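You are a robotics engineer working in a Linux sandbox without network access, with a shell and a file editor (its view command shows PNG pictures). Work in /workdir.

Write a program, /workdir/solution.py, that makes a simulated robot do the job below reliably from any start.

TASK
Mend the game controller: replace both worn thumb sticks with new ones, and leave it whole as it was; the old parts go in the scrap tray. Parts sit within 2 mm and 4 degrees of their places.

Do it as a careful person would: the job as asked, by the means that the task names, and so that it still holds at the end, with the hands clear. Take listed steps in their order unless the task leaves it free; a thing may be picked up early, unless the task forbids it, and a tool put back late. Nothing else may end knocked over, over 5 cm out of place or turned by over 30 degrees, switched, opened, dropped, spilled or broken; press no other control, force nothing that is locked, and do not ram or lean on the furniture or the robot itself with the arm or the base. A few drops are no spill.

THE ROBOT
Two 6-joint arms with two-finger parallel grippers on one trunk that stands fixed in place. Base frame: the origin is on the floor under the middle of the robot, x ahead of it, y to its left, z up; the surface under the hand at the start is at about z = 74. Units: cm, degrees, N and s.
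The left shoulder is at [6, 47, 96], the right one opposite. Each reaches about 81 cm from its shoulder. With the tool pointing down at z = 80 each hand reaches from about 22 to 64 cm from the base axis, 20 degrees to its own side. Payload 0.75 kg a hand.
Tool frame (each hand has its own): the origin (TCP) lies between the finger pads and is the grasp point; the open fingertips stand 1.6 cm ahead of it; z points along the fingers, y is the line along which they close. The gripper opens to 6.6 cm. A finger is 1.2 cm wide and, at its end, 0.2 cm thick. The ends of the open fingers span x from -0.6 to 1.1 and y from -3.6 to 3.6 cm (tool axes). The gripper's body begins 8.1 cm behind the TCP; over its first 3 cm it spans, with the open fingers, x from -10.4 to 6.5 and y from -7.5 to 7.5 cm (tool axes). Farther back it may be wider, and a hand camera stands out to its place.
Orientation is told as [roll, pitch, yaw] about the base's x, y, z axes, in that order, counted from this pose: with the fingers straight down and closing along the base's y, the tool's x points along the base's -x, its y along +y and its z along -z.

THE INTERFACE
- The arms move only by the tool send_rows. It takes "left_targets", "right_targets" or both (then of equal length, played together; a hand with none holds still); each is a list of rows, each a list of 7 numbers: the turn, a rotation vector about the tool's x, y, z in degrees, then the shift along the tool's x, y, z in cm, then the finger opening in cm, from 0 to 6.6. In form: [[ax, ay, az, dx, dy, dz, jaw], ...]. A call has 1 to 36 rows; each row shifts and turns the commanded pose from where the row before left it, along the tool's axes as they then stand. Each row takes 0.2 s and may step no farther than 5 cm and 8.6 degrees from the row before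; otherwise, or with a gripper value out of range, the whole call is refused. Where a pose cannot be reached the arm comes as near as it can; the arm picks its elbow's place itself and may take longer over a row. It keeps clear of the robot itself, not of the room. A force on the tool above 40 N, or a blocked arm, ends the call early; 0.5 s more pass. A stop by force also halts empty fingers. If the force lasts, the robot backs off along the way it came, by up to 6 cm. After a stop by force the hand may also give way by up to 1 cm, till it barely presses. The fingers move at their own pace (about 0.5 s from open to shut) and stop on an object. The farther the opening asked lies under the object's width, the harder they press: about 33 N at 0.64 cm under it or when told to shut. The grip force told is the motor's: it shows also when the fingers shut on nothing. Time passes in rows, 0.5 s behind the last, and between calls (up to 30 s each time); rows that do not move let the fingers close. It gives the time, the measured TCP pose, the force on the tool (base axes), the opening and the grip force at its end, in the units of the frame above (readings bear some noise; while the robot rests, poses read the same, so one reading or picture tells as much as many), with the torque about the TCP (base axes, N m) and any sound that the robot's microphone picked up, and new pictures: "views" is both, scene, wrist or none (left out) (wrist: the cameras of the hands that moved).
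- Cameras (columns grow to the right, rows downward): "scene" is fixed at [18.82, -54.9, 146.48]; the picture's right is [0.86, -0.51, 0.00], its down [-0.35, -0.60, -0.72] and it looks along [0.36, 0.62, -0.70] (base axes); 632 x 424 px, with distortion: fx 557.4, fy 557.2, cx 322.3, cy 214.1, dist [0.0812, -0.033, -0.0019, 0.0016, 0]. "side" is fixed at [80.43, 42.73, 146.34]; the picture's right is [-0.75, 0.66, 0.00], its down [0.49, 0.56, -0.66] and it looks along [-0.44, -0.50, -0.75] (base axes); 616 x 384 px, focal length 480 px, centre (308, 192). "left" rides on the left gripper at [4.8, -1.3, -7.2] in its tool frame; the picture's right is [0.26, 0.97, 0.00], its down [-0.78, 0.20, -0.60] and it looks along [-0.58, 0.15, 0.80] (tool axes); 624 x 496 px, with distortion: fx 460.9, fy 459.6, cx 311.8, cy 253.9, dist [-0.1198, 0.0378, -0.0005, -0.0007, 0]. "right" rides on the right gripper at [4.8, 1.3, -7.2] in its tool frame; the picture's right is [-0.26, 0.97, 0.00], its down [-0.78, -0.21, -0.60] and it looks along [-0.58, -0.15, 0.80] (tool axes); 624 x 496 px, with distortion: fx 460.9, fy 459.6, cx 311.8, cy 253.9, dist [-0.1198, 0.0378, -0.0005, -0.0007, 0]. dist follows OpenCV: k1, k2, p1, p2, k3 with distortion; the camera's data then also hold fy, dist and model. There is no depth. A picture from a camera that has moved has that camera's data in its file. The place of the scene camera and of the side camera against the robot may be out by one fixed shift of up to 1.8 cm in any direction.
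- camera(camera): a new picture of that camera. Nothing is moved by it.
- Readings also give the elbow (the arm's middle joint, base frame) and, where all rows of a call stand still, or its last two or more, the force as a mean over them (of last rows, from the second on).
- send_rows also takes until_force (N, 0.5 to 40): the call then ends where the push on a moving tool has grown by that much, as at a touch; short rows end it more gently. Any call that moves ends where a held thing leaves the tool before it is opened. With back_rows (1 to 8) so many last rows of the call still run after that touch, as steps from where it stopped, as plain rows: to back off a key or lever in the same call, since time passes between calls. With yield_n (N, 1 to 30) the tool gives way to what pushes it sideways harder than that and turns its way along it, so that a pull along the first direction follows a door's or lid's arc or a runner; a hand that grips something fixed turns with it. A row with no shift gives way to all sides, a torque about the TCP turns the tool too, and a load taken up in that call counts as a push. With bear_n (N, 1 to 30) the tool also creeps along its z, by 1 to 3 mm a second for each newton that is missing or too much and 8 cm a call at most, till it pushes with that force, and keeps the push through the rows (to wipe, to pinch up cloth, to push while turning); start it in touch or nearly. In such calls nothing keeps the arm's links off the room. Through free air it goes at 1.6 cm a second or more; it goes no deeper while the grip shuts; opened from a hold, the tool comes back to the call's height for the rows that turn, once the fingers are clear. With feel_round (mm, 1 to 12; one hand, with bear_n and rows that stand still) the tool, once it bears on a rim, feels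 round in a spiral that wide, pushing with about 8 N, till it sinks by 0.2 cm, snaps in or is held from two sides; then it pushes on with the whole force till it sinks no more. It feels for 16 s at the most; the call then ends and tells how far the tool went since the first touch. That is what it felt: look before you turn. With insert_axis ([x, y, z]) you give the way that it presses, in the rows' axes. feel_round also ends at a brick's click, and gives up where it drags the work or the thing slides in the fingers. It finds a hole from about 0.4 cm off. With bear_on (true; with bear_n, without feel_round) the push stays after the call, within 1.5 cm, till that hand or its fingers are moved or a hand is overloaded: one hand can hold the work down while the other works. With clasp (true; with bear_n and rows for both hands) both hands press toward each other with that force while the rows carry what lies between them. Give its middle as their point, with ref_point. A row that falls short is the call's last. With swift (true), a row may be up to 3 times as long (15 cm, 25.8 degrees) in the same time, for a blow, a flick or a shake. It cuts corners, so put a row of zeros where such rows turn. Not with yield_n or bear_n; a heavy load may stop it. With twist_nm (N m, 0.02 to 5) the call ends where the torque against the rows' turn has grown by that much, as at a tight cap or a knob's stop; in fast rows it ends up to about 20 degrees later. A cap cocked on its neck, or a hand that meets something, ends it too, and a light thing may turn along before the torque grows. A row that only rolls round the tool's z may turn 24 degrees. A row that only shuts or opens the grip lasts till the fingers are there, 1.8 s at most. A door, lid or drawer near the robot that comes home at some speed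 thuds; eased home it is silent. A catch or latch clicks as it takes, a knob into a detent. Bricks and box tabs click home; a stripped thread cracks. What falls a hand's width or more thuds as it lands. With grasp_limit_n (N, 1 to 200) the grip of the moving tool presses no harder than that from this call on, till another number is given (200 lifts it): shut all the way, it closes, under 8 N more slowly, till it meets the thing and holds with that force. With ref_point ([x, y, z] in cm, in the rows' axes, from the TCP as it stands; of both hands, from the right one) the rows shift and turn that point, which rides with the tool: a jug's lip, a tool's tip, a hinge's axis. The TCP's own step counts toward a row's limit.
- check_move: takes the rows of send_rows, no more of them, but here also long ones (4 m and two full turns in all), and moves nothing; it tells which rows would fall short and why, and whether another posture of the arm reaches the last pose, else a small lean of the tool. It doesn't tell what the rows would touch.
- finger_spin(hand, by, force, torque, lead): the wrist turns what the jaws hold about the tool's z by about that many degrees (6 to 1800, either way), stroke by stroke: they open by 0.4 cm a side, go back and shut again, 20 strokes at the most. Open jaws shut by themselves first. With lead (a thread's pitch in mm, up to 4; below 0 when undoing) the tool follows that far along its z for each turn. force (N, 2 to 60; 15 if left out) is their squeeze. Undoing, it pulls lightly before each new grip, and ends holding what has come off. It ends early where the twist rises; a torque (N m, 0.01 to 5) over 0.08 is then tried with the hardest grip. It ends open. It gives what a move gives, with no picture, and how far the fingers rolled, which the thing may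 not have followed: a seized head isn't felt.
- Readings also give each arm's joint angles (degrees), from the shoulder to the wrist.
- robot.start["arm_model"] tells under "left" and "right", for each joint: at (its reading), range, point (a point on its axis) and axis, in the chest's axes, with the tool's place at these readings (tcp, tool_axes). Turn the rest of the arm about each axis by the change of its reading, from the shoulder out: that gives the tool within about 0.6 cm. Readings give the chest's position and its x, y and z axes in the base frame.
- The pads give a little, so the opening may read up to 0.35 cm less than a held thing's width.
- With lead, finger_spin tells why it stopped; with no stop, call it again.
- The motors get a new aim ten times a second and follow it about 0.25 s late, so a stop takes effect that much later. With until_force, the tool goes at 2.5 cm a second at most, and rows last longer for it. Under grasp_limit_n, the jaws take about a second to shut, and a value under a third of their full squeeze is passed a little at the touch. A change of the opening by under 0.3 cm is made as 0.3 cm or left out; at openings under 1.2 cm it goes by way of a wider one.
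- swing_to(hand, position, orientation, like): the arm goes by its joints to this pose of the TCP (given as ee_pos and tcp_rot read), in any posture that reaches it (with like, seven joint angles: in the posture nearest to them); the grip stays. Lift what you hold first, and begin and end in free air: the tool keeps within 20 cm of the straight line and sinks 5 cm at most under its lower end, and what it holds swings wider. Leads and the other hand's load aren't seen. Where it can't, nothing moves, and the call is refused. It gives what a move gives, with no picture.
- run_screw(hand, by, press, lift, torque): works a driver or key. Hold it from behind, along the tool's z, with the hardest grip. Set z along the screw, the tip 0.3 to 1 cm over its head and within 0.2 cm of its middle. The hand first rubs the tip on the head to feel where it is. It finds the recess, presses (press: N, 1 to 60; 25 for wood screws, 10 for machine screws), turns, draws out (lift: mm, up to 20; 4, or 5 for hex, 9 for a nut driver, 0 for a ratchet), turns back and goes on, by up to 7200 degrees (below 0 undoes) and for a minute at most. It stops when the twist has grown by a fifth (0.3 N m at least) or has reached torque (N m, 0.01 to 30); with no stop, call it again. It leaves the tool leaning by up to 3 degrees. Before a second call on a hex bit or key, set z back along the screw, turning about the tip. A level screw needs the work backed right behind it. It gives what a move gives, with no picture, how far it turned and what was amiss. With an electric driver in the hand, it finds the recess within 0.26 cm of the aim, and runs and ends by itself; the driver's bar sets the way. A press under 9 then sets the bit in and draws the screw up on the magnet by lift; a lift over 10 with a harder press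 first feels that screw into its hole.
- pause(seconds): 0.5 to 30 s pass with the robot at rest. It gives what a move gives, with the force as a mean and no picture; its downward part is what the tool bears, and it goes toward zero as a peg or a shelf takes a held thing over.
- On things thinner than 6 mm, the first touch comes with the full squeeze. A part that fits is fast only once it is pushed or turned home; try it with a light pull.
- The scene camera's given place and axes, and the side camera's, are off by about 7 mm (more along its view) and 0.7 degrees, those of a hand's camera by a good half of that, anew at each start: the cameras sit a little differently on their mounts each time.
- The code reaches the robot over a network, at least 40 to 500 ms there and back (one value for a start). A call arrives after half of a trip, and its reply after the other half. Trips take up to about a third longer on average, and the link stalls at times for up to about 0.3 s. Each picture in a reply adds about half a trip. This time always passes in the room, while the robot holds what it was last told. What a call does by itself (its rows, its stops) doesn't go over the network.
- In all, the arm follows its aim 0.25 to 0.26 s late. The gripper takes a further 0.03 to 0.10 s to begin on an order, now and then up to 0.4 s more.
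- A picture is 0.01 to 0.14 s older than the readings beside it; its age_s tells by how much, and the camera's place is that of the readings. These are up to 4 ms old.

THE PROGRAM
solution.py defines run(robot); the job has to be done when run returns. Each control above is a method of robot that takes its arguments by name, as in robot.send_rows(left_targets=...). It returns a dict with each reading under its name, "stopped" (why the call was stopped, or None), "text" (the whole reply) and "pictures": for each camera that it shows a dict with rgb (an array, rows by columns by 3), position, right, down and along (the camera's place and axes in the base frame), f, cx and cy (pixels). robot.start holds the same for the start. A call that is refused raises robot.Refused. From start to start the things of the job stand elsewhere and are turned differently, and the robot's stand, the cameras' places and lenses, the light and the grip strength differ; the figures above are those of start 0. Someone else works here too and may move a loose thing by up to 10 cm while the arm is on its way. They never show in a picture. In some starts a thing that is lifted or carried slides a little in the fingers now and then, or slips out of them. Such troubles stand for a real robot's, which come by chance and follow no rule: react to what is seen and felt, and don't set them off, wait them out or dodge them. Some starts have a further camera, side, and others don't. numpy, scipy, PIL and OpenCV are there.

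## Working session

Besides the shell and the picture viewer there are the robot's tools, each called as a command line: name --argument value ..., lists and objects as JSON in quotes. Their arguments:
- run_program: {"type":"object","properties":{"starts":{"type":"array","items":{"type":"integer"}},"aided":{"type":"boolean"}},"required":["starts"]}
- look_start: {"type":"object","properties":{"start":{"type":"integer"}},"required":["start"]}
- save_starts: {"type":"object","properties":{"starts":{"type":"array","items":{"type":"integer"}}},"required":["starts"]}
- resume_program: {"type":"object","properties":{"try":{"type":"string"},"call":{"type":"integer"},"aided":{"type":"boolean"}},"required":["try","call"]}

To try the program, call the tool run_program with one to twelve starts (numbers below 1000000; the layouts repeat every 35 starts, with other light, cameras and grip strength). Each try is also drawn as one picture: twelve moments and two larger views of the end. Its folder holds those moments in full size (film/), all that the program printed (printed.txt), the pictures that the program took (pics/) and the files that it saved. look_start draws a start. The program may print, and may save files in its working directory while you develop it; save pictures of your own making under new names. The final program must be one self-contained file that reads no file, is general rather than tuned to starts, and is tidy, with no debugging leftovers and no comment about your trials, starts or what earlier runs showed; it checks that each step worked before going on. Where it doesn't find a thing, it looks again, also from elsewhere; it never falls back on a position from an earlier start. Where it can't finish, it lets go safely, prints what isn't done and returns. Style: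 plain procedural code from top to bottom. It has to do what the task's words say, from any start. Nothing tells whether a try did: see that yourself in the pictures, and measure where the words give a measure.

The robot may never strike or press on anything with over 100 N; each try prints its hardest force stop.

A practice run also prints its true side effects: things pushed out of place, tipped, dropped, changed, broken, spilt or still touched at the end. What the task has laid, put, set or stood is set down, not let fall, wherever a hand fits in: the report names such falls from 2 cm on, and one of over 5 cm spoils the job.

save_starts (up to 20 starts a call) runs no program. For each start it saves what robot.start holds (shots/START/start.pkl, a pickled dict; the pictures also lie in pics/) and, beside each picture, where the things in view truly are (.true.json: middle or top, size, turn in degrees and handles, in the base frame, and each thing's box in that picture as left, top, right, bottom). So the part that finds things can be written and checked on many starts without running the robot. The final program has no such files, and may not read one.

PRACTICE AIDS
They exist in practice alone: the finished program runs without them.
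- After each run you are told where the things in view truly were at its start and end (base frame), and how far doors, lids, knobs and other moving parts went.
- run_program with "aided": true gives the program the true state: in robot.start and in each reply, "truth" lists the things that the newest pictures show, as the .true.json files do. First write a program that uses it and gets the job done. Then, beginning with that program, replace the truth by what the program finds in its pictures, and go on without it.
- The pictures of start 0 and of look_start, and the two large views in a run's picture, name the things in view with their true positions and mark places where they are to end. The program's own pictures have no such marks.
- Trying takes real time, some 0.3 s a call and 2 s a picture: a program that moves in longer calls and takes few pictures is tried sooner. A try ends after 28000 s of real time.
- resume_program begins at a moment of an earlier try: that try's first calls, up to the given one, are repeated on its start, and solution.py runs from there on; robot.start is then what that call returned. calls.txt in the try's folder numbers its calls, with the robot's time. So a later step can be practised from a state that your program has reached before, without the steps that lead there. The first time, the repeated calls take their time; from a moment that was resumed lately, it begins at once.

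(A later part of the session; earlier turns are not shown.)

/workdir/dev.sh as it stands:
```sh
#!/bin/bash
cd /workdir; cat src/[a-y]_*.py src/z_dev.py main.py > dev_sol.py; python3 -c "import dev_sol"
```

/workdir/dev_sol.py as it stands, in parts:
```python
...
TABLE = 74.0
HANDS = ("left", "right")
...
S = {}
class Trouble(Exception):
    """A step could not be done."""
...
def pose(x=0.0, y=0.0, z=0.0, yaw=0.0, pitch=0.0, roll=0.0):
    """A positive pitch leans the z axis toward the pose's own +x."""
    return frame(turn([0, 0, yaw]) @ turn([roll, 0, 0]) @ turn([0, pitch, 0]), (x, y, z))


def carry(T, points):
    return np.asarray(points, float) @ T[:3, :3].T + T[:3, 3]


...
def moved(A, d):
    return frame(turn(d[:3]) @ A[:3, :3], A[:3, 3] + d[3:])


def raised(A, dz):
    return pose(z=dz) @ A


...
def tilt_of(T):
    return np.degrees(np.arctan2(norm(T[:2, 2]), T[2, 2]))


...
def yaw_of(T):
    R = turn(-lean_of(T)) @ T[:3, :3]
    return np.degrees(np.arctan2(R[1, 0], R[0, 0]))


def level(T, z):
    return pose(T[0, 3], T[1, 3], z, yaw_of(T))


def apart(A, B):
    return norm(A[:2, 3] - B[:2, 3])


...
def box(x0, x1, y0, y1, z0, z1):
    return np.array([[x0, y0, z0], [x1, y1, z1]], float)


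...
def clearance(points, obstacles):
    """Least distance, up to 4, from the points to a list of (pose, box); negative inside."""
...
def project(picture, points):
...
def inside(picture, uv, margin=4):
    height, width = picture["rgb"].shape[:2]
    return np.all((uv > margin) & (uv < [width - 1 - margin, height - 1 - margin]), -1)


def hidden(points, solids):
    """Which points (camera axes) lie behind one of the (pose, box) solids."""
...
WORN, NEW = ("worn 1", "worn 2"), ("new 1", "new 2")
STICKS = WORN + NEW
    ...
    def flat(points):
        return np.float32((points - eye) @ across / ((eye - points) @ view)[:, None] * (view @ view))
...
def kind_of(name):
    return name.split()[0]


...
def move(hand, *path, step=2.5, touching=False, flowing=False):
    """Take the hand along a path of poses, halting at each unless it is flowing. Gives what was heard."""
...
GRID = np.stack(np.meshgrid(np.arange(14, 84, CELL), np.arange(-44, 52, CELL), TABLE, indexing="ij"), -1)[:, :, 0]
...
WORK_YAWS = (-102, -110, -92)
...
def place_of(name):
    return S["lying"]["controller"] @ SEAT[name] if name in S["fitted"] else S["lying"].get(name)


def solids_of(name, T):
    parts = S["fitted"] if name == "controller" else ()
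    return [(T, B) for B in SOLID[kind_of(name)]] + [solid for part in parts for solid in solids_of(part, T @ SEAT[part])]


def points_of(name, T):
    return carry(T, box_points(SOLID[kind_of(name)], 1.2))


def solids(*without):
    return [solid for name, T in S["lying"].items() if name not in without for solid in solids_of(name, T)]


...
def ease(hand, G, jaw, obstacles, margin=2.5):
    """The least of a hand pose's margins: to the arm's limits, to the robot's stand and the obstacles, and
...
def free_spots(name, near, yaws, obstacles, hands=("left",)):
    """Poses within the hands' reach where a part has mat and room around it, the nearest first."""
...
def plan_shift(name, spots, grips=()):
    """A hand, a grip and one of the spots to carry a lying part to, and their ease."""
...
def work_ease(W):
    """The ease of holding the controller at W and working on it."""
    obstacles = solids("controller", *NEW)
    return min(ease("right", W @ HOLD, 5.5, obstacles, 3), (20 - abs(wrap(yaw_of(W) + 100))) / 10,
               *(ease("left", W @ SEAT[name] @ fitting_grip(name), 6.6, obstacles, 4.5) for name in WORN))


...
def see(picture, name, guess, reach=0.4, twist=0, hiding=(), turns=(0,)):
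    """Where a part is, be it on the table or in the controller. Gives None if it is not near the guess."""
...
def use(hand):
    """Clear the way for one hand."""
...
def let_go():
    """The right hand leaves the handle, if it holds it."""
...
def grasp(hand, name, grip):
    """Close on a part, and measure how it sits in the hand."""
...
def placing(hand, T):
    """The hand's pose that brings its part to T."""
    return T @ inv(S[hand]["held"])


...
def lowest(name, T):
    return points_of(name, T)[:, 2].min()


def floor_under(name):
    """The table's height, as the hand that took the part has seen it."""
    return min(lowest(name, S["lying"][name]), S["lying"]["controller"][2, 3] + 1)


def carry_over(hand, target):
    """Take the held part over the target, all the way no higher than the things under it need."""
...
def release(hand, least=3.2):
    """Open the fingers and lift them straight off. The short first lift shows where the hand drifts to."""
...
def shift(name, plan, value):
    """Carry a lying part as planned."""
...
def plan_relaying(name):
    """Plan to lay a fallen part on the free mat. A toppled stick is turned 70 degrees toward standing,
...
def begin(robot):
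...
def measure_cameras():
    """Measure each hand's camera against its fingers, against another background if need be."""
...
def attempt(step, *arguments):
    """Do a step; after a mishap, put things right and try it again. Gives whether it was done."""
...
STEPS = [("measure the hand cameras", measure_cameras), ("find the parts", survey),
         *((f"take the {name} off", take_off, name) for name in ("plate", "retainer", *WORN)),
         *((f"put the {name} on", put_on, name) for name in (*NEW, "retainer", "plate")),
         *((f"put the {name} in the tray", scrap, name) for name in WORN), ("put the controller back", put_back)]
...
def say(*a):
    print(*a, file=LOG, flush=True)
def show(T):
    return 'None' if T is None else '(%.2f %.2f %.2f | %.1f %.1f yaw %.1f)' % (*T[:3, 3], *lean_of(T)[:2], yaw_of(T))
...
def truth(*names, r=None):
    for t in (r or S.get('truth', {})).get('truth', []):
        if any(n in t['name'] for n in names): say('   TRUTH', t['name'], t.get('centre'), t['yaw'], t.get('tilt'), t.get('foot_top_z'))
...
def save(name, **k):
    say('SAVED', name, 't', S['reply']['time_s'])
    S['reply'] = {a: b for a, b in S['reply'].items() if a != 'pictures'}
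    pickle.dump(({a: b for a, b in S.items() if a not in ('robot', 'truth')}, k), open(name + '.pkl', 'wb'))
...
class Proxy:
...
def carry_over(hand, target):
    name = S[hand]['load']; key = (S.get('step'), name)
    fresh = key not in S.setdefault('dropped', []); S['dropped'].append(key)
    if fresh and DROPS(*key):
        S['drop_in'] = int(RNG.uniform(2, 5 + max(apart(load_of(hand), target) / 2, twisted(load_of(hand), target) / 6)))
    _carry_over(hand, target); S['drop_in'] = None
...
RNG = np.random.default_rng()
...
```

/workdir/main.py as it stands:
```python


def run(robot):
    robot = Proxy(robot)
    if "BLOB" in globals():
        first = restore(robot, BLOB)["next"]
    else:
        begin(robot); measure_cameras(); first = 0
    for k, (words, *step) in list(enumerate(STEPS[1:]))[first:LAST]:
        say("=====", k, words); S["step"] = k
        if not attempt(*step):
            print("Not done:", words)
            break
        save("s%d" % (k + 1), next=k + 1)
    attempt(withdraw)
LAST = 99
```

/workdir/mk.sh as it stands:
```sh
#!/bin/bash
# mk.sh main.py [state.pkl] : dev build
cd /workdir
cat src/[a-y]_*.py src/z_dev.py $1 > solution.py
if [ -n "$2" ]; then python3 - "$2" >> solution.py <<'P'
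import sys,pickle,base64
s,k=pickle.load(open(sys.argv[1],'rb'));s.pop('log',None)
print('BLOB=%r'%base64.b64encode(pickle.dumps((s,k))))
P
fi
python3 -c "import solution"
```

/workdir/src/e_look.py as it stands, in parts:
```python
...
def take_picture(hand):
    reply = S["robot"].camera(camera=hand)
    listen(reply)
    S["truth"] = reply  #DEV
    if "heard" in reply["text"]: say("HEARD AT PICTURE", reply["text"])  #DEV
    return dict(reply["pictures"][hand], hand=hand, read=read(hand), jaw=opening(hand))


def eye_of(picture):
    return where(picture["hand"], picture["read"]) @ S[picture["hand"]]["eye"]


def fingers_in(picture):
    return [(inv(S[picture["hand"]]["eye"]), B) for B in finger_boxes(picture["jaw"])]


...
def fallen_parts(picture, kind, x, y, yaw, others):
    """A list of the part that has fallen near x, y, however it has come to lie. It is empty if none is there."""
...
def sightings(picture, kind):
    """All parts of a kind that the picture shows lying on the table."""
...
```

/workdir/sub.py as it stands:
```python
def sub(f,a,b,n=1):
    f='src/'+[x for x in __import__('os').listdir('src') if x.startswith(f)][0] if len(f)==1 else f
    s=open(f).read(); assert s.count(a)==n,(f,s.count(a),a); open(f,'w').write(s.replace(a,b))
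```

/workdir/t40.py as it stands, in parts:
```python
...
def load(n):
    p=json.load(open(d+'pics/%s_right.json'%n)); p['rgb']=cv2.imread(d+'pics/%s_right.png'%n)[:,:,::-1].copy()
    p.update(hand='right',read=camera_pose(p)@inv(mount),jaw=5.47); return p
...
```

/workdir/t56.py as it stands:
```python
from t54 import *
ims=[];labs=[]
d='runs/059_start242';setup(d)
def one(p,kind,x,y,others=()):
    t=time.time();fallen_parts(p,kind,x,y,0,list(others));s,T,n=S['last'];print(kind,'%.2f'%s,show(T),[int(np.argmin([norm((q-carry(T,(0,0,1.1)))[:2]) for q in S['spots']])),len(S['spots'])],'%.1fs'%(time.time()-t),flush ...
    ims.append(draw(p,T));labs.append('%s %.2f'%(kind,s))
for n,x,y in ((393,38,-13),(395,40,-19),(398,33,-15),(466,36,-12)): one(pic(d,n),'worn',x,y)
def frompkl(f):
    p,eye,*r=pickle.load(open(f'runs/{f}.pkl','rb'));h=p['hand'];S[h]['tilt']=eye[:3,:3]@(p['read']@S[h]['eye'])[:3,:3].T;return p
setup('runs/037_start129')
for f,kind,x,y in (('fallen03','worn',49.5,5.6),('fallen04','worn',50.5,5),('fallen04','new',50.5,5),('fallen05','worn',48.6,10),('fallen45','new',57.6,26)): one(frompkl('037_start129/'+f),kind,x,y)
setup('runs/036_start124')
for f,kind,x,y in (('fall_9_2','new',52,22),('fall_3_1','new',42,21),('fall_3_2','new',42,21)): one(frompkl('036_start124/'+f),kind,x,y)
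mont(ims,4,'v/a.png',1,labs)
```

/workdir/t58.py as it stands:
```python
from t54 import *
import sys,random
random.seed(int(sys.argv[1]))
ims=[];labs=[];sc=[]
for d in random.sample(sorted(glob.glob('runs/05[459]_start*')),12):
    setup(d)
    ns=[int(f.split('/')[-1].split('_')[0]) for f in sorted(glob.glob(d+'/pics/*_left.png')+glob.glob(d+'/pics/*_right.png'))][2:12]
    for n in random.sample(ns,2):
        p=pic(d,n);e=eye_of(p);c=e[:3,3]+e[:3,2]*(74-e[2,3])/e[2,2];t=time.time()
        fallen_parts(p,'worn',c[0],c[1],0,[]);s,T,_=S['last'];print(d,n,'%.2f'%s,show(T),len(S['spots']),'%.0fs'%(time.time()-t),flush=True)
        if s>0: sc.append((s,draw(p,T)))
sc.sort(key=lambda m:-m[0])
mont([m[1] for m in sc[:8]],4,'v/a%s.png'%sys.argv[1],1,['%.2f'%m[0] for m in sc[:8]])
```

View /workdir/v/a1.png

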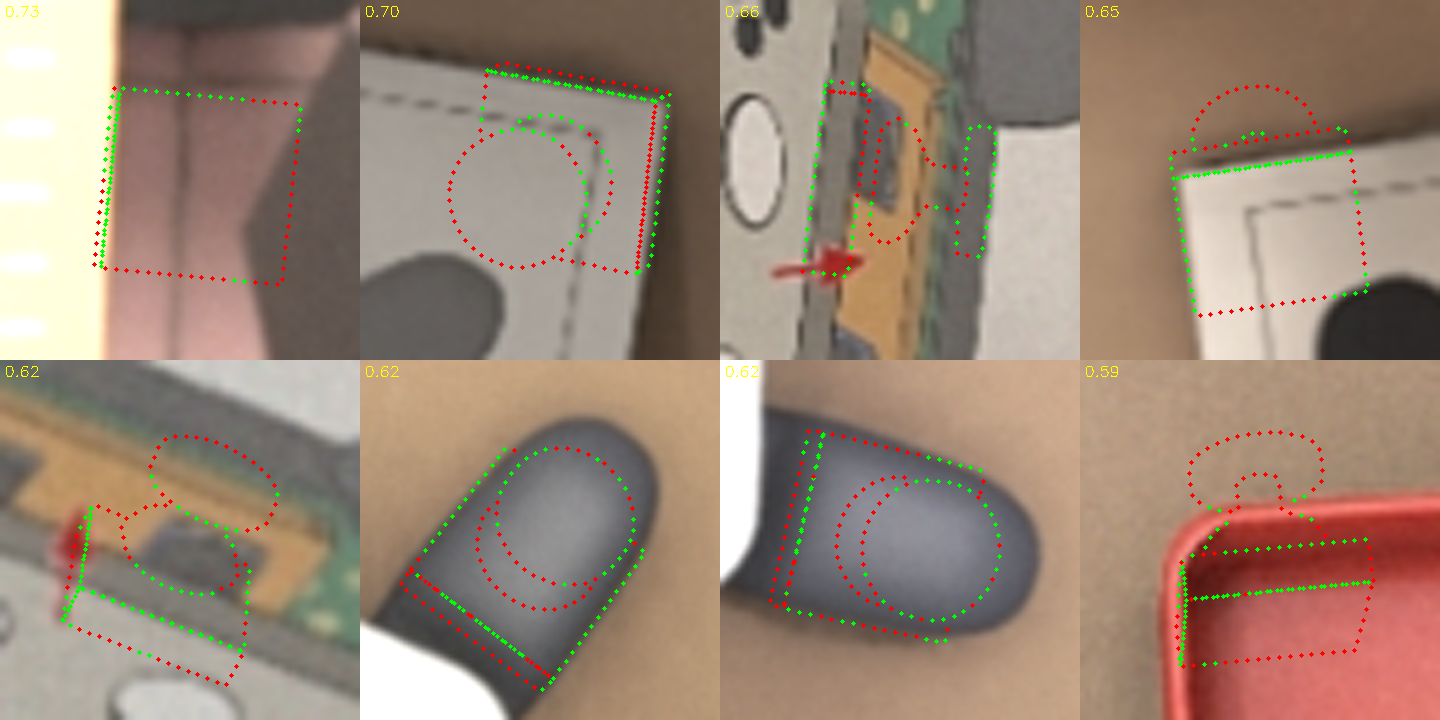

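```bash
cd /workdir && python3 - <<'E'
from sub import sub
sub('c','''    rows = []
    for hull, (_, z, colour) in zip(hulls, pieces):''','''    rows = np.empty((0, 10))
    for hull, (_, z, colour) in zip(hulls, pieces):''')
sub('c','''        rows += [[*p, *(q - p) / norm(q - p), *colour, 0] for p, q, uv in zip(points, ahead, flat(points))
                 if all(cv2.pointPolygonTest(cover, uv, True) < -0.04 for cover in covers)]
    return np.array(rows)
''','''        fresh = norm(flat(points)[:, None] - flat(rows[:, :3]), axis=2).min(1, initial=1) > 0.12
        rows = np.vstack([rows, *([*p, *(q - p) / norm(q - p), *colour, 0] for p, q, uv in zip(points[fresh], ahead[fresh], flat(points[fresh]))
                                  if all(cv2.pointPolygonTest(cover, uv, True) < -0.04 for cover in covers))])
    return rows
''')
sub('e','''    uv = project(picture, carry(inv(eye_of(picture)), GRID + (0, 0, 1.2)))
    detail =''','''    points = carry(inv(eye_of(picture)), GRID + (0, 0, 1.2))
    uv = project(picture, points)
    detail =''')
sub('e','''    peaks = (worth == cv2.dilate(worth, np.ones((9, 9)))) & (worth > 0.005) & inside(picture, uv, 15)
    peaks &= norm(GRID[..., :2] - (x, y), axis=2) < 11
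''','''    peaks = (worth == cv2.dilate(worth, np.ones((9, 9)))) & (worth > 0.005) & inside(picture, uv, 20)
    peaks &= norm(GRID[..., :2] - (x, y), axis=2) < 11
    peaks[peaks] = ~hidden(points[peaks], [(T, B + box(-0.25, 0.25, -0.25, 0.25, -0.25, 0)) for T, B in fingers_in(picture)])
''')
E
./dev.sh; (timeout 570 python3 t58.py 1 > /tmp/fp.txt &) ; timeout 300 python3 t56.py; sleep 200; cat /tmp/fp.txt | cut -c1-100
```

```text
worn 0.93 (35.92 -17.43 75.77 | -87.4 -50.5 yaw 120.0) [0, 2] 2.4s
worn 0.90 (35.84 -17.17 75.80 | -86.6 -51.5 yaw 123.1) [0, 5] 2.7s
worn 0.82 (35.82 -17.87 75.72 | -87.4 -50.6 yaw 120.1) [0, 2] 2.5s
worn 0.88 (35.83 -17.84 75.66 | -87.4 -50.6 yaw 120.1) [0, 3] 2.0s
worn 0.88 (48.13 4.75 75.58 | 18.9 99.1 yaw -12.8) [0, 7] 1.8s
worn 0.86 (48.64 3.79 75.48 | 13.9 100.0 yaw -9.4) [1, 6] 5.2s
new 0.81 (49.66 7.30 75.53 | -79.6 -62.1 yaw 127.2) [0, 6] 2.5s
worn 0.89 (48.92 3.68 75.57 | 14.8 99.8 yaw -10.0) [0, 9] 2.2s
new 0.96 (52.11 27.21 74.56 | 0.4 -0.0 yaw 153.0) [1, 8] 3.6s
new 0.73 (54.85 24.37 75.29 | 74.5 -68.1 yaw -132.5) [0, 7] 12.5s
new 0.90 (42.72 20.36 74.11 | -4.7 -1.7 yaw -16.7) [1, 8] 3.6s
new 0.86 (41.00 17.12 76.97 | 79.9 159.6 yaw -117.1) [0, 7] 2.5s
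runs/054_start220 2 0.57 (57.94 -5.30 76.16 | 6.0 175.4 yaw -91.9) 7 16s
runs/054_start220 21 0.49 (34.74 8.69 81.29 | -6.0 9.3 yaw 22.9) 7 13s
runs/054_start216 1 0.24 (50.96 42.47 75.37 | 100.4 7.7 yaw -88.2) 4 8s
runs/054_start216 18 0.38 (35.72 18.91 74.41 | -19.3 -8.1 yaw 61.3) 4 8s
runs/055_start228 18 0.00 (0.00 0.00 0.00 | -0.0 0.0 yaw 0.0) 1 3s
runs/055_start228 1 0.70 (54.49 26.57 77.92 | 21.9 -20.2 yaw -79.1) 5 12s
runs/054_start219 21 0.62 (38.55 11.83 81.28 | -5.2 -8.2 yaw 171.2) 6 14s
runs/054_start219 12 0.34 (49.15 -21.30 76.26 | -10.4 -178.9 yaw -94.6) 1 3s
runs/059_start243 9 0.50 (54.35 -16.57 75.53 | -4.4 -101.0 yaw 177.0) 8 20s
runs/059_start243 2 0.48 (51.79 -17.83 75.68 | 8.1 100.7 yaw -5.4) 4 8s
runs/059_start236 16 0.38 (47.22 47.74 75.35 | -100.9 -3.4 yaw 91.2) 6 13s
runs/059_start236 1 0.58 (66.24 34.62 75.37 | -30.5 -96.2 yaw 161.3) 7 11s
runs/055_start226 1 0.51 (64.65 52.58 75.57 | -1.2 101.0 yaw 0.9) 6 21s
runs/055_start226 25 0.45 (41.77 21.28 75.63 | 6.1 -100.8 yaw -175.9) 3 10s
runs/055_start227 23 0.62 (38.94 1.92 81.81 | 12.0 -15.0 yaw -123.7) 6 11s
runs/055_start227 1 0.16 (62.93 29.14 75.40 | 98.4 22.4 yaw -78.1) 1 1s
runs/055_start232 18 0.67 (29.94 25.08 76.32 | -5.8 -168.9 yaw -92.0) 5 13s
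runs/055_start232 9 0.51 (54.99 -21.69 75.45 | -0.1 -180.0 yaw -88.1) 6 18s
runs/055_start224 16 0.76 (43.80 21.67 77.36 | 30.7 -177.0 yaw -80.4) 4 8s
runs/055_start224 1 0.17 (52.79 45.52 76.44 | -6.1 -178.3 yaw -91.9) 7 15s
```

```bash
cd /workdir && ls runs/051_start*/ | head -30; ls runs/*/s[0-9]*.pkl | sed 's#/[^/]*$##' | uniq -c | tail -30
```

```text
runs/051_start200/:
calls.txt
film
film.png
log.txt
pics
printed.txt
s1.pkl
s10.pkl
s11.pkl
s12.pkl
s2.pkl
s3.pkl
s4.pkl
s5.pkl
s6.pkl
s7.pkl
s8.pkl
s9.pkl
see001_controller.jpg
see002_controller.jpg
see003_controller.jpg
see004_controller.jpg
see005_controller.jpg
see006_controller.jpg
see007_tray.jpg
see008_controller.jpg
see009_controller.jpg
see010_controller.jpg
see011_controller.jpg
      2 runs/037_start127
     12 runs/037_start128
      9 runs/037_start129
     12 runs/048_start130
      2 runs/048_start131
     12 runs/048_start132
     12 runs/048_start133
     12 runs/048_start134
     12 runs/048_start135
      5 runs/049_start131
     12 runs/049_start136
     12 runs/049_start137
     12 runs/049_start138
     12 runs/049_start139
     12 runs/049_start164
      7 runs/050_start131
     12 runs/051_start200
     12 runs/051_start201
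     12 runs/051_start202
      7 runs/051_start203
     12 runs/051_start204
     12 runs/051_start205
     12 runs/051_start206
     12 runs/051_start207
     12 runs/051_start208
     12 runs/051_start209
     12 runs/051_start210
     12 runs/051_start211
      3 runs/057_start201
      3 runs/058_start201
```

```bash
cd /workdir && sleep 60; tail -4 /tmp/fp.txt; cat > t59.py <<'E'
# offline: toppled sticks at random places; does the relaying plan stand them up, and in how many rounds?
import sys,time,pickle,glob
from dev_sol import *
import dev_sol as P
rng=np.random.default_rng(int(sys.argv[1]))
for k in range(int(sys.argv[2])):
    f=rng.choice(sorted(glob.glob('runs/051_start*/s[5-9].pkl')+glob.glob('runs/051_start*/s10.pkl')))
    s,_=pickle.load(open(f,'rb'));S.clear();S.update(s);S['holding']=False
    name=rng.choice([n for n in STICKS if n in S['lying']]);W=S['lying']['controller'];A=S['lying'][name]
    B=W if name in NEW or rng.random()<0.5 else S['lying']['tray']
    for _ in range(200):
        t=rng.random();x,y=A[:2,3]*t+B[:2,3]*(1-t)+rng.normal(0,2,2)
        T=pose(x,y,TABLE+1.3,rng.uniform(-180,180),101)
        if clearance(points_of(name,T),solids(name))>0.2: break
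    S['lying'][name]=T;out=[];t=time.time()
    for r in range(4):
        plan,v=plan_relaying(name)
        if v<-2: out.append('NONE %.1f'%v);break
        out.append('%s lean%.0f %.1f ->(%.0f %.0f yaw %.0f tilt %.0f)'%(plan[0],tilt_of(S['lying'][name]@plan[1]),v,*plan[2][:2,3],np.degrees(np.arctan2(plan[2][1,2],plan[2][0,2])),tilt_of(plan[2])))
        S['lying'][name]=plan[2]
        if tilt_of(plan[2])<45: break
    print(f[5:],name,'(%.0f %.0f yaw %.0f) room %.1f'%(x,y,np.degrees(np.arctan2(T[1,2],T[0,2])),clearance(points_of(name,T),solids(name))),out,'%.0fs'%(time.time()-t),flush=True)
E
timeout 480 python3 t59.py 1 24
```

```text
runs/059_start237 23 0.64 (34.08 -0.39 77.28 | -1.0 -179.7 yaw -88.7) 8 18s
runs/059_start237 9 0.50 (54.18 -20.95 75.46 | -3.8 -101.0 yaw 177.5) 9 22s
runs/054_start218 21 0.53 (50.82 13.46 76.25 | -32.0 176.4 yaw -79.3) 6 10s
runs/054_start218 26 0.62 (53.67 22.50 75.10 | 4.3 100.9 yaw -2.9) 11 14s
051_start205/s9.pkl worn 2 (52 -1 yaw -170) room 1.3 ['right lean35 0.1 ->(29 1 yaw 120 tilt 31)'] 13s
051_start210/s6.pkl new 2 (46 18 yaw -71) room 1.6 ['left lean10 0.5 ->(50 10 yaw 80 tilt 101)', 'left lean35 0.4 ->(50 13 yaw 0 tilt 31)'] 3s
051_start201/s6.pkl worn 2 (49 9 yaw -122) room 3.4 ['right lean35 0.0 ->(32 -4 yaw 180 tilt 31)'] 20s
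051_start204/s5.pkl new 2 (48 14 yaw -177) room 1.2 ['left lean20 0.7 ->(42 18 yaw 80 tilt 101)', 'left lean35 0.7 ->(42 18 yaw 30 tilt 31)'] 1s
051_start210/s10.pkl worn 2 (52 -1 yaw 50) room 4.0 ['NONE -2.8'] 0s
051_start210/s5.pkl new 2 (52 29 yaw 142) room 4.0 ['left lean35 0.5 ->(29 25 yaw 90 tilt 31)'] 6s
051_start209/s7.pkl worn 1 (49 2 yaw 97) room 4.0 ['left lean35 0.0 ->(48 16 yaw 30 tilt 31)'] 24s
051_start210/s8.pkl worn 1 (49 -12 yaw 55) room 3.5 ['right lean15 0.2 ->(42 -5 yaw 80 tilt 101)', 'left lean35 0.0 ->(30 10 yaw 60 tilt 31)'] 11s
051_start201/s8.pkl worn 1 (50 1 yaw 16) room 1.6 ['left lean20 0.2 ->(53 14 yaw 110 tilt 101)', 'left lean35 0.9 ->(53 16 yaw 30 tilt 31)'] 2s
051_start210/s7.pkl worn 1 (50 -6 yaw -45) room 4.0 ['NONE -9.4'] 1s
051_start200/s8.pkl worn 1 (62 4 yaw 82) room 4.0 ['NONE -6.4'] 0s
051_start207/s10.pkl worn 1 (39 -12 yaw -78) room 4.0 ['right lean35 1.2 ->(32 -11 yaw -60 tilt 31)'] 1s
051_start202/s10.pkl worn 1 (50 -20 yaw 45) room 0.2 ['NONE -5.2'] 3s
051_start209/s8.pkl worn 2 (51 -11 yaw -108) room 1.7 ['right lean10 -2.0 ->(41 -5 yaw 80 tilt 101)', 'left lean35 0.8 ->(29 12 yaw 120 tilt 31)'] 16s
051_start200/s6.pkl new 2 (57 15 yaw -21) room 2.2 ['left lean15 0.5 ->(44 26 yaw 80 tilt 101)', 'left lean35 0.6 ->(44 26 yaw 150 tilt 31)'] 0s
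051_start208/s8.pkl worn 1 (35 3 yaw -46) room 0.2 ['left lean15 0.5 ->(48 13 yaw 80 tilt 101)', 'left lean35 0.5 ->(48 14 yaw 0 tilt 31)'] 1s
051_start211/s8.pkl worn 1 (48 6 yaw 37) room 0.7 ['left lean20 0.5 ->(50 10 yaw 80 tilt 101)', 'left lean35 0.4 ->(50 10 yaw 0 tilt 31)'] 0s
051_start202/s9.pkl worn 1 (46 -9 yaw 14) room 0.3 ['NONE -2.6'] 0s
051_start206/s8.pkl worn 2 (44 -2 yaw 63) room 1.7 ['left lean35 0.2 ->(40 2 yaw 30 tilt 31)'] 2s
051_start205/s8.pkl worn 2 (50 2 yaw -128) room 1.3 ['right lean35 0.2 ->(28 1 yaw 150 tilt 31)'] 5s
051_start208/s7.pkl worn 2 (33 5 yaw 163) room 0.4 ['left lean20 0.5 ->(48 13 yaw 80 tilt 101)', 'left lean35 0.5 ->(48 14 yaw 0 tilt 31)'] 1s
051_start202/s7.pkl worn 2 (53 2 yaw -137) room 1.4 ['NONE -2.0'] 0s
051_start207/s9.pkl worn 1 (34 6 yaw -76) room 1.4 ['left lean10 0.5 ->(40 14 yaw 80 tilt 101)', 'left lean35 0.3 ->(38 16 yaw 0 tilt 31)'] 3s
051_start207/s8.pkl worn 1 (32 4 yaw 117) room 2.7 ['left lean15 1.2 ->(41 14 yaw 80 tilt 101)', 'left lean35 0.4 ->(41 16 yaw 60 tilt 31)'] 2s
```

View /workdir/v/a1.png

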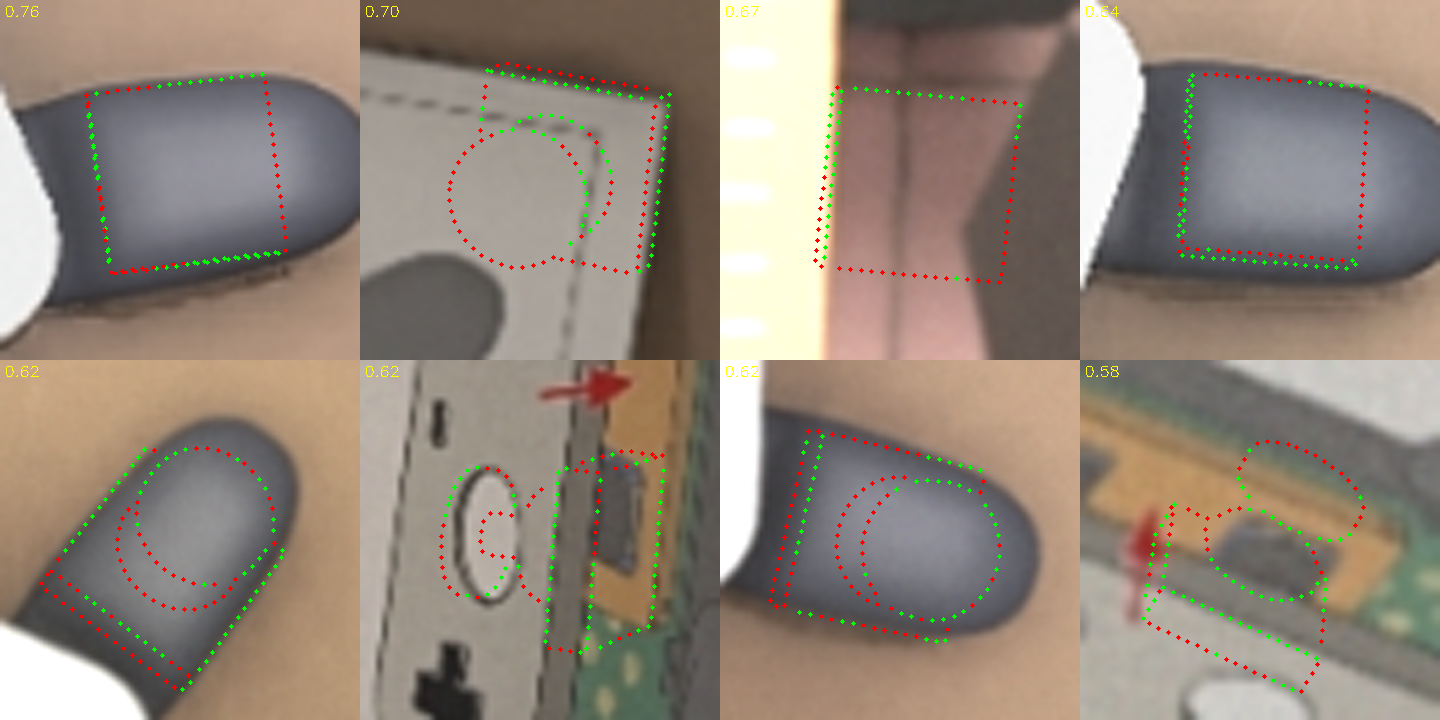

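```bash
cd /workdir && python3 - <<'E'
from sub import sub
sub('f','''for lean in (35, 10, -15) for yaw in (0, 180)]
        return by_base + [pose(z=1.2, pitch=-tilt_of(T)) @ pose(z=-0.2, yaw=yaw, pitch=lean) for lean in (20, -20) for yaw in (90, -90)]''',
'''for lean in (35, 10, -15, -38) for yaw in (0, 180)]
        return by_base + [pose(z=1.2, pitch=-90) @ pose(z=-0.2, yaw=yaw, pitch=lean) for lean in (15, -15, 38, -38) for yaw in (90, -90)]''')
sub('g','''    lying = (spot @ pose(pitch=tilt_of(T)) for spot in free_spots(name, pose(40, 10, T[2, 3]), (80, 110, 50), obstacles))
    return plan_shift(name, (spot for spot in lying if any(ease("left", spot @ G, 4.4, obstacles) > 0.5 for G in grips)))
''','''    middle = pose(38, np.clip(T[1, 3], -10, 10), T[2, 3])
    lying = (spot @ pose(pitch=tilt_of(T)) for spot in free_spots(name, middle, range(0, 360, 30), obstacles))
    handy = (spot for spot in lying if any(ease(hand, spot @ G, 4.4, obstacles) > 0.5 for hand in HANDS for G in grips))
    return plan_shift(name, handy)
''')
sub('g','''    standing = free_spots(name, level(T, W[2, 3] + 0.7), range(0, 360, 30), obstacles)
''','''    middle = pose(38, np.clip(T[1, 3], -10, 10), T[2, 3])
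    standing = free_spots(name, middle, range(0, 360, 30), obstacles)
''')
sub('g','''        return plan
    middle = pose(38, np.clip(T[1, 3], -10, 10), T[2, 3])
''','''        return plan
''')
E
./dev.sh; sed -i 's/, 101)/,101)/' t59.py; (timeout 560 python3 t59.py 2 30 > /tmp/p2.txt &); timeout 560 python3 t59.py 1 24; cat /tmp/p2.txt
```

```text
051_start205/s9.pkl worn 2 (52 -1 yaw -170) room 1.3 ['right lean35 0.4 ->(28 1 yaw 120 tilt 31)'] 2s
051_start210/s6.pkl new 2 (46 18 yaw -71) room 1.6 ['left lean10 0.5 ->(30 12 yaw 30 tilt 101)', 'left lean35 0.9 ->(30 12 yaw 90 tilt 31)'] 2s
051_start201/s6.pkl worn 2 (49 9 yaw -122) room 3.4 ['right lean35 0.0 ->(30 -2 yaw -60 tilt 31)'] 9s
051_start204/s5.pkl new 2 (48 14 yaw -177) room 1.2 ['left lean19 0.6 ->(42 18 yaw 30 tilt 101)', 'left lean35 0.5 ->(42 18 yaw 30 tilt 31)'] 3s
051_start210/s10.pkl worn 2 (52 -1 yaw 50) room 4.0 ['right lean38 0.4 ->(38 -5 yaw -30 tilt 101)', 'right lean35 1.0 ->(38 -5 yaw 0 tilt 31)'] 1s
051_start210/s5.pkl new 2 (52 29 yaw 142) room 4.0 ['left lean35 0.5 ->(30 12 yaw 90 tilt 31)'] 1s
051_start209/s7.pkl worn 1 (49 2 yaw 97) room 4.0 ['left lean35 0.5 ->(29 12 yaw 120 tilt 31)'] 22s
051_start210/s8.pkl worn 1 (49 -12 yaw 55) room 3.5 ['right lean15 0.5 ->(38 -8 yaw -90 tilt 101)', 'right lean35 0.9 ->(38 -8 yaw -60 tilt 31)'] 1s
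051_start201/s8.pkl worn 1 (50 1 yaw 16) room 1.6 ['NONE -2.1'] 0s
051_start210/s7.pkl worn 1 (50 -6 yaw -45) room 4.0 ['right lean19 1.2 ->(38 -6 yaw -90 tilt 101)', 'right lean35 0.9 ->(38 -6 yaw -30 tilt 31)'] 1s
051_start200/s8.pkl worn 1 (62 4 yaw 82) room 4.0 ['left lean39 0.2 ->(44 28 yaw -30 tilt 101)', 'left lean35 0.7 ->(35 -4 yaw 0 tilt 31)'] 5s
051_start207/s10.pkl worn 1 (39 -12 yaw -78) room 4.0 ['right lean35 0.4 ->(38 -8 yaw 0 tilt 31)'] 1s
051_start202/s10.pkl worn 1 (50 -20 yaw 45) room 0.2 ['NONE -5.5'] 22s
051_start209/s8.pkl worn 2 (51 -11 yaw -108) room 1.7 ['right lean10 0.6 ->(38 -8 yaw -90 tilt 101)', 'right lean35 1.0 ->(38 -8 yaw -60 tilt 31)'] 1s
051_start200/s6.pkl new 2 (57 15 yaw -21) room 2.2 ['left lean15 0.5 ->(36 -5 yaw -90 tilt 101)', 'right lean35 0.6 ->(36 -5 yaw -30 tilt 31)'] 3s
051_start208/s8.pkl worn 1 (35 3 yaw -46) room 0.2 ['left lean15 0.5 ->(30 14 yaw 60 tilt 101)', 'left lean35 0.7 ->(34 10 yaw 0 tilt 31)'] 3s
051_start211/s8.pkl worn 1 (48 6 yaw 37) room 0.7 ['left lean19 0.9 ->(50 12 yaw 60 tilt 101)', 'left lean35 0.8 ->(29 10 yaw 90 tilt 31)'] 5s
051_start202/s9.pkl worn 1 (46 -9 yaw 14) room 0.3 ['left lean39 0.5 ->(28 12 yaw 0 tilt 101)', 'left lean35 0.9 ->(38 16 yaw 0 tilt 31)'] 10s
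051_start206/s8.pkl worn 2 (44 -2 yaw 63) room 1.7 ['left lean35 0.3 ->(35 -0 yaw 30 tilt 31)'] 3s
051_start205/s8.pkl worn 2 (50 2 yaw -128) room 1.3 ['right lean35 0.2 ->(28 1 yaw 150 tilt 31)'] 3s
051_start208/s7.pkl worn 2 (33 5 yaw 163) room 0.4 ['left lean39 0.2 ->(29 14 yaw 30 tilt 101)', 'left lean35 0.5 ->(30 14 yaw 90 tilt 31)'] 7s
051_start202/s7.pkl worn 2 (53 2 yaw -137) room 1.4 ['NONE -2.0'] 0s
051_start207/s9.pkl worn 1 (34 6 yaw -76) room 1.4 ['left lean10 0.5 ->(41 14 yaw 0 tilt 101)', 'left lean35 0.5 ->(38 16 yaw 0 tilt 31)'] 5s
051_start207/s8.pkl worn 1 (32 4 yaw 117) room 2.7 ['left lean19 0.9 ->(41 14 yaw 0 tilt 101)', 'left lean35 0.4 ->(41 14 yaw 60 tilt 31)'] 7s
051_start210/s10.pkl worn 1 (44 -11 yaw 82) room 4.0 ['right lean10 1.3 ->(38 -8 yaw -60 tilt 101)', 'right lean35 0.6 ->(38 -8 yaw 0 tilt 31)'] 1s
051_start211/s9.pkl worn 1 (46 -0 yaw -113) room 1.5 ['right lean19 0.5 ->(36 -8 yaw -90 tilt 101)', 'right lean35 0.6 ->(38 -8 yaw -60 tilt 31)'] 2s
051_start204/s5.pkl worn 2 (43 -13 yaw -142) room 4.0 ['NONE -5.2'] 9s
051_start211/s7.pkl worn 1 (51 -3 yaw -1) room 0.6 ['NONE -2.1'] 0s
051_start201/s10.pkl worn 2 (50 8 yaw -166) room 4.0 ['left lean35 0.5 ->(34 1 yaw -120 tilt 31)'] 2s
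051_start206/s7.pkl worn 2 (46 7 yaw 171) room 2.3 ['left lean19 0.5 ->(42 4 yaw 60 tilt 101)', 'left lean35 0.7 ->(38 4 yaw 0 tilt 31)'] 2s
051_start209/s7.pkl worn 2 (50 -8 yaw -115) room 4.0 ['right lean35 0.4 ->(38 -8 yaw -60 tilt 31)'] 1s
051_start209/s7.pkl worn 2 (50 9 yaw 157) room 2.8 ['left lean35 0.5 ->(29 12 yaw -150 tilt 31)'] 1s
051_start209/s9.pkl worn 2 (52 -6 yaw -98) room 4.0 ['right lean35 0.8 ->(38 -6 yaw -60 tilt 31)'] 1s
051_start201/s5.pkl new 1 (46 7 yaw -176) room 0.4 ['left lean10 0.5 ->(34 1 yaw -30 tilt 101)', 'right lean35 0.6 ->(36 2 yaw 0 tilt 31)'] 2s
051_start207/s7.pkl worn 2 (33 5 yaw 147) room 1.3 ['left lean35 0.5 ->(41 14 yaw 180 tilt 31)'] 2s
051_start205/s9.pkl worn 2 (52 2 yaw 172) room 2.2 ['left lean35 0.5 ->(38 12 yaw -120 tilt 31)'] 2s
051_start209/s9.pkl worn 2 (53 7 yaw 105) room 1.9 ['left lean35 0.7 ->(29 12 yaw 120 tilt 31)'] 5s
051_start205/s9.pkl worn 1 (51 -11 yaw 138) room 3.1 ['right lean35 0.5 ->(29 1 yaw 120 tilt 31)'] 2s
051_start207/s8.pkl worn 2 (38 -16 yaw -138) room 1.7 ['right lean39 0.1 ->(29 19 yaw -30 tilt 101)', 'left lean35 0.7 ->(41 14 yaw -90 tilt 31)'] 12s
051_start201/s6.pkl new 2 (39 32 yaw -50) room 0.9 ['left lean35 0.4 ->(38 2 yaw 0 tilt 31)'] 1s
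051_start204/s9.pkl worn 2 (45 11 yaw -39) room 2.6 ['left lean15 0.4 ->(38 13 yaw 30 tilt 101)', 'left lean35 0.6 ->(36 13 yaw 0 tilt 31)'] 2s
051_start204/s8.pkl worn 2 (50 -16 yaw 54) room 3.9 ['right lean10 -1.4 ->(26 4 yaw 60 tilt 101)', 'left lean35 0.4 ->(41 13 yaw 60 tilt 31)'] 8s
051_start200/s8.pkl worn 2 (52 22 yaw -83) room 1.1 ['left lean10 0.9 ->(44 24 yaw 30 tilt 101)', 'left lean35 1.2 ->(35 -4 yaw 0 tilt 31)'] 4s
051_start203/s5.pkl new 1 (46 15 yaw 141) room 0.3 ['left lean35 0.4 ->(47 10 yaw -120 tilt 31)'] 1s
051_start210/s8.pkl worn 1 (49 1 yaw 170) room 1.5 ['left lean35 0.1 ->(29 12 yaw 90 tilt 31)'] 7s
051_start200/s8.pkl worn 1 (62 12 yaw 141) room 4.0 ['left lean35 0.5 ->(44 26 yaw 60 tilt 31)'] 4s
051_start202/s7.pkl worn 2 (57 7 yaw 36) room 4.0 ['left lean39 0.4 ->(28 12 yaw 0 tilt 101)', 'left lean35 0.0 ->(30 10 yaw 90 tilt 31)'] 9s
051_start207/s5.pkl worn 2 (21 11 yaw -101) room 4.0 ['left lean39 0.5 ->(30 16 yaw -30 tilt 101)', 'left lean35 0.7 ->(32 16 yaw 0 tilt 31)'] 3s
051_start203/s7.pkl worn 2 (45 -7 yaw -159) room 1.9 ['NONE -5.1'] 19s
051_start210/s9.pkl worn 1 (46 8 yaw -72) room 0.4 ['left lean19 0.5 ->(41 19 yaw 0 tilt 101)', 'left lean35 0.2 ->(41 19 yaw 0 tilt 31)'] 6s
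051_start204/s5.pkl worn 1 (47 -5 yaw -87) room 2.8 ['right lean35 0.5 ->(24 -12 yaw -150 tilt 31)'] 5s
051_start204/s8.pkl worn 1 (49 -2 yaw -141) room 2.8 ['right lean35 0.5 ->(26 2 yaw 150 tilt 31)'] 3s
```

```bash
cd /workdir && python3 - <<'E'
from sub import sub
sub('g','''    taken = {other: place_of(other) for other in STICKS if name in STICKS and other != name and place_of(other) is not None}
    twins = [T for other, T in taken.items() if kind_of(other) == kind]
''','''    twins = [other for other in STICKS if other != name and kind_of(other) == kind and place_of(other) is not None]
''')
sub('g','''        if name in S["fallen"] or opened:
            found = fallen_parts(picture, "board" if opened else kind, x, y, yaw_of(last), [(kind, T) for T in taken.values()])
        else:
            found = [T for T in sightings(picture, kind) if all(apart(T, twin) > 3 for twin in twins)]
''','''        if name in S["fallen"] or opened:
            taken = [(kind, seen_again(picture, twin)) for twin in twins]
            found = fallen_parts(picture, "board" if opened else kind, x, y, yaw_of(last), taken)
        else:
            found = [T for T in sightings(picture, kind) if all(apart(T, place_of(twin)) > 3 for twin in twins)]
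''')
sub('g','''def search(name):''','''def seen_again(picture, name):
    """Where a stick stands in this picture, so that it is not taken for its twin."""
    T = see(picture, name, place_of(name), 2.5)
    if T is not None and name in S["lying"]:
        S["lying"][name] = T
    return place_of(name) if T is None else T


def search(name):''')
sub('e','''    return [T] if score > 0.7 and T[0, 3]''','''    least = 0.8 if tilt_of(T) > 140 else 0.7
    return [T] if score > least and T[0, 3]''')
sub('g','''    If it lies too close to the controller to be gripped, the controller is moved."""''','''    If it lies too close to another part to be gripped, that part is moved."""''')
sub('g','''        if plan[1] < -2 and name != "controller":
            spots = free_spots("controller", W, WORK_YAWS, solids("controller"))
            shift("controller", *plan_shift("controller", (T for T in spots if work_ease(T) > -0.5)))
        else:
            shift(name, *plan)
''','''        nearest = min(S["lying"].keys() - {name, "tray"}, key=lambda other: clearance(points_of(name, T), solids_of(other, S["lying"][other])))
        if plan[1] >= -2 or name == "controller":
            shift(name, *plan)
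        elif nearest == "controller":
            spots = free_spots("controller", W, WORK_YAWS, solids("controller"))
            shift("controller", *plan_shift("controller", (T for T in spots if work_ease(T) > -0.5)))
        else:
            shift(nearest, *plan_relaying(nearest))
''')
E
cat > mt.py <<'E'


def topple(name, near, high):
    """dev: lay a stick down leaning so far that it falls over"""
    let_go()
    grips = [pose(0, 0, 1.1, yaw, p) for yaw, p in ((0, -35), (180, 35))]
    near = pose(*(near[:2, 3] + RNG.normal(0, 2, 2)), S["lying"][name][2, 3] + 1)
    spots = free_spots(name, near, RNG.permutation(12) * 30, solids(name))
    plan, value = plan_shift(name, (s @ pose(pitch=70) for s in spots), grips)
    if value < -2:
        return say("NO TOPPLE")
    hand, grip, spot = plan
    say("TOPPLE", name, hand, show(spot))
    use(hand); grasp(hand, name, grip)
    spot = raised(spot, floor_under(name) - lowest(name, spot))
    carry_over(hand, spot)
    move(hand, placing(hand, raised(spot, high)), step=0.5)
    release(hand)
    S["lying"][name] = level(spot, TABLE) @ pose(*RNG.normal(0, 1.5, 2)); S["fallen"].add(name)
    take_picture(hand); truth("stick")


def mishap(name, near):
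    say("===== MISHAP", name)
    if attempt(lambda: S["tries"] > 1 or topple(name, near, RNG.uniform(0.5, 2.5))) and S["fallen"]:
        def step():
            if S["fallen"]:
                raise Trouble("toppled on purpose")
        print(name, "recovered:", attempt(step))
        take_picture("left"); truth("stick")


def run(robot):
    robot = Proxy(robot)
    begin(robot); measure_cameras()
    for k, (words, *step) in list(enumerate(STEPS[1:]))[:LAST]:
        say("=====", k, words); S["step"] = k
        if not attempt(*step):
            print("Not done:", words)
            break
        save("s%d" % (k + 1), next=k + 1)
        W = S["lying"]["controller"]
        if k == 0 and QUICK:
            mishap("new 1", W @ pose(0, 8)); mishap("new 2", pose(45, 0)); break
        if k == 4:
            mishap("new 1", W @ pose(0, 8))
        if k == 8:
            mishap("worn 1", pose(45, -8))
    attempt(withdraw)
LAST = 99
QUICK = True
E
./mk.sh mt.py
```

```text
(no output)
```

run_program --starts '[140,141,143]' --aided true

```text
start 140: the program ran to its end; ended at 89 s after 40 calls; force stops 0; side effects: none; picture: runs/060_start140/film.png
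truly, at the start (base frame, cm): game controller middle [40.0, 9.0, 75.1], turned -131.0 degrees; new thumb stick middle [52.6, 27.0, 75.3], turned -88.0 degrees; new thumb stick middle [59.1, 6.4, 75.3], turned -71.0 degrees; stick retainer middle [41.6, 7.6, 75.7], turned -131.0 degrees; controller faceplate middle [41.8, 7.4, 76.1], turned -131.0 degrees; worn thumb stick middle [43.1, 9.4, 76.6], turned -131.0 degrees; worn thumb stick middle [40.1, 5.9, 76.6], turned -131.0 degrees; scrap top [53.8, -22.0, 74.4], turned -90.0 degrees; phone frame middle [37.6, 41.0, 75.4], turned -90.0 degrees; flat battery middle [46.8, 41.0, 75.4], turned -90.0 degrees; large parts rest middle [46.8, 41.0, 74.9], turned -90.0 degrees; phone back shell middle [56.0, 41.0, 75.5], turned -90.0 degrees; scrap tray middle [53.8, -22.0, 75.4], turned -90.0 degrees
truly, at the end (base frame, cm): game controller middle [40.0, 9.0, 75.1], turned -131.0 degrees; new thumb stick middle [48.7, 22.5, 75.3], turned -89.0 degrees; new thumb stick middle [59.1, 6.4, 75.3], turned -71.0 degrees; controller faceplate middle [41.8, 7.4, 76.1], turned -131.0 degrees; worn thumb stick middle [43.1, 9.4, 76.6], turned -131.0 degrees; worn thumb stick middle [40.1, 5.9, 76.6], turned -131.0 degrees; scrap top [53.8, -22.0, 74.4], turned -90.0 degrees; phone frame middle [37.6, 41.0, 75.4], turned -90.0 degrees; flat battery middle [46.8, 41.0, 75.4], turned -90.0 degrees; cloth tray middle [46.8, -45.0, 75.1], turned -90.0 degrees; large parts rest middle [46.8, 41.0, 74.9], turned -90.0 degrees; phone back shell middle [56.0, 41.0, 75.5], turned -90.0 degrees; scrap tray middle [53.8, -22.0, 75.4], turned -90.0 degrees
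Trouble: the new 2 is not where it was.
Trouble: the new 2 is turned otherwise than it seemed.

start 141: the program ran to its end; ended at 48 s after 26 calls; force stops 0; side effects: none; picture: runs/060_start141/film.png
truly, at the start (base frame, cm): game controller middle [37.7, 6.8, 75.1], turned -104.0 degrees; new thumb stick middle [48.6, 10.4, 75.3], turned 78.0 degrees; new thumb stick middle [51.2, 18.1, 75.3], turned -68.0 degrees; stick retainer middle [39.8, 6.3, 75.7], turned -104.0 degrees; controller faceplate middle [40.1, 6.2, 76.1], turned -104.0 degrees; worn thumb stick middle [40.3, 8.5, 76.6], turned -104.0 degrees; worn thumb stick middle [39.2, 4.1, 76.6], turned -104.0 degrees; scrap top [48.8, -12.0, 74.4], turned -90.0 degrees; scrap tray middle [48.8, -12.0, 75.4], turned -90.0 degrees; phone back shell middle [51.0, 51.0, 75.5], turned -90.0 degrees; flat battery middle [41.8, 51.0, 75.4], turned -90.0 degrees; large parts rest middle [41.8, 51.0, 74.9], turned -90.0 degrees; phone frame middle [32.6, 51.0, 75.4], turned -90.0 degrees; cloth tray middle [41.8, -35.0, 75.1], turned -90.0 degrees; controller leaflet middle [70.4, 8.6, 87.3], turned -87.0 degrees
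truly, at the end (base frame, cm): game controller middle [37.7, 6.8, 75.1], turned -104.0 degrees; new thumb stick middle [48.6, 10.4, 75.3], turned 78.0 degrees; new thumb stick middle [51.2, 18.1, 75.3], turned -68.0 degrees; controller faceplate middle [40.1, 6.2, 76.1], turned -104.0 degrees; worn thumb stick middle [40.3, 8.5, 76.6], turned -104.0 degrees; worn thumb stick middle [39.2, 4.1, 76.6], turned -104.0 degrees; scrap top [48.8, -12.0, 74.4], turned -90.0 degrees; cloth tray middle [41.8, -35.0, 75.1], turned -90.0 degrees; phone frame middle [32.6, 51.0, 75.4], turned -90.0 degrees; flat battery middle [41.8, 51.0, 75.4], turned -90.0 degrees; large parts rest middle [41.8, 51.0, 74.9], turned -90.0 degrees; phone back shell middle [51.0, 51.0, 75.5], turned -90.0 degrees; scrap tray middle [48.8, -12.0, 75.4], turned -90.0 degrees

start 143: the program ran to its end; ended at 275 s after 128 calls; force stops 0; side effects: none; picture: runs/060_start143/film.png
truly, at the start (base frame, cm): game controller middle [37.9, -3.3, 75.1], turned -113.0 degrees; new thumb stick middle [46.8, 11.5, 75.3], turned 81.0 degrees; new thumb stick middle [50.0, 18.8, 75.3], turned 73.0 degrees; stick retainer middle [39.8, -4.1, 75.7], turned -113.0 degrees; controller faceplate middle [40.1, -4.2, 76.1], turned -113.0 degrees; worn thumb stick middle [40.7, -2.0, 76.6], turned -113.0 degrees; worn thumb stick middle [38.9, -6.2, 76.6], turned -113.0 degrees; scrap top [55.1, 0.3, 74.4], turned 9.0 degrees; scrap tray middle [55.1, 0.3, 75.4], turned 9.0 degrees; phone frame middle [37.6, 46.0, 75.4], turned -90.0 degrees; cloth tray middle [46.8, -40.0, 75.1], turned -90.0 degrees; flat battery middle [46.8, 46.0, 75.4], turned -90.0 degrees
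truly, at the end (base frame, cm): game controller middle [37.7, 12.5, 75.1], turned -91.0 degrees; new thumb stick middle [46.8, 11.5, 75.3], turned 81.0 degrees; new thumb stick middle [37.4, -3.8, 75.3], turned -159.0 degrees; controller faceplate middle [40.1, 12.4, 76.1], turned -91.0 degrees; worn thumb stick middle [39.9, 14.7, 76.6], turned -91.0 degrees; worn thumb stick middle [39.8, 10.1, 76.6], turned -91.0 degrees; scrap top [55.1, 0.3, 74.4], turned 9.0 degrees; phone frame middle [37.6, 46.0, 75.4], turned -90.0 degrees; cloth tray middle [46.8, -40.0, 75.1], turned -90.0 degrees; flat battery middle [46.8, 46.0, 75.4], turned -90.0 degrees; large parts rest middle [46.8, 46.0, 74.9], turned -90.0 degrees; phone back shell middle [56.0, 46.0, 75.5], turned -90.0 degrees
Trouble: toppled on purpose.
Trouble: the new 1 is not where it was.
Trouble: the new 1 is not where it was.
new 1 recovered: True
```

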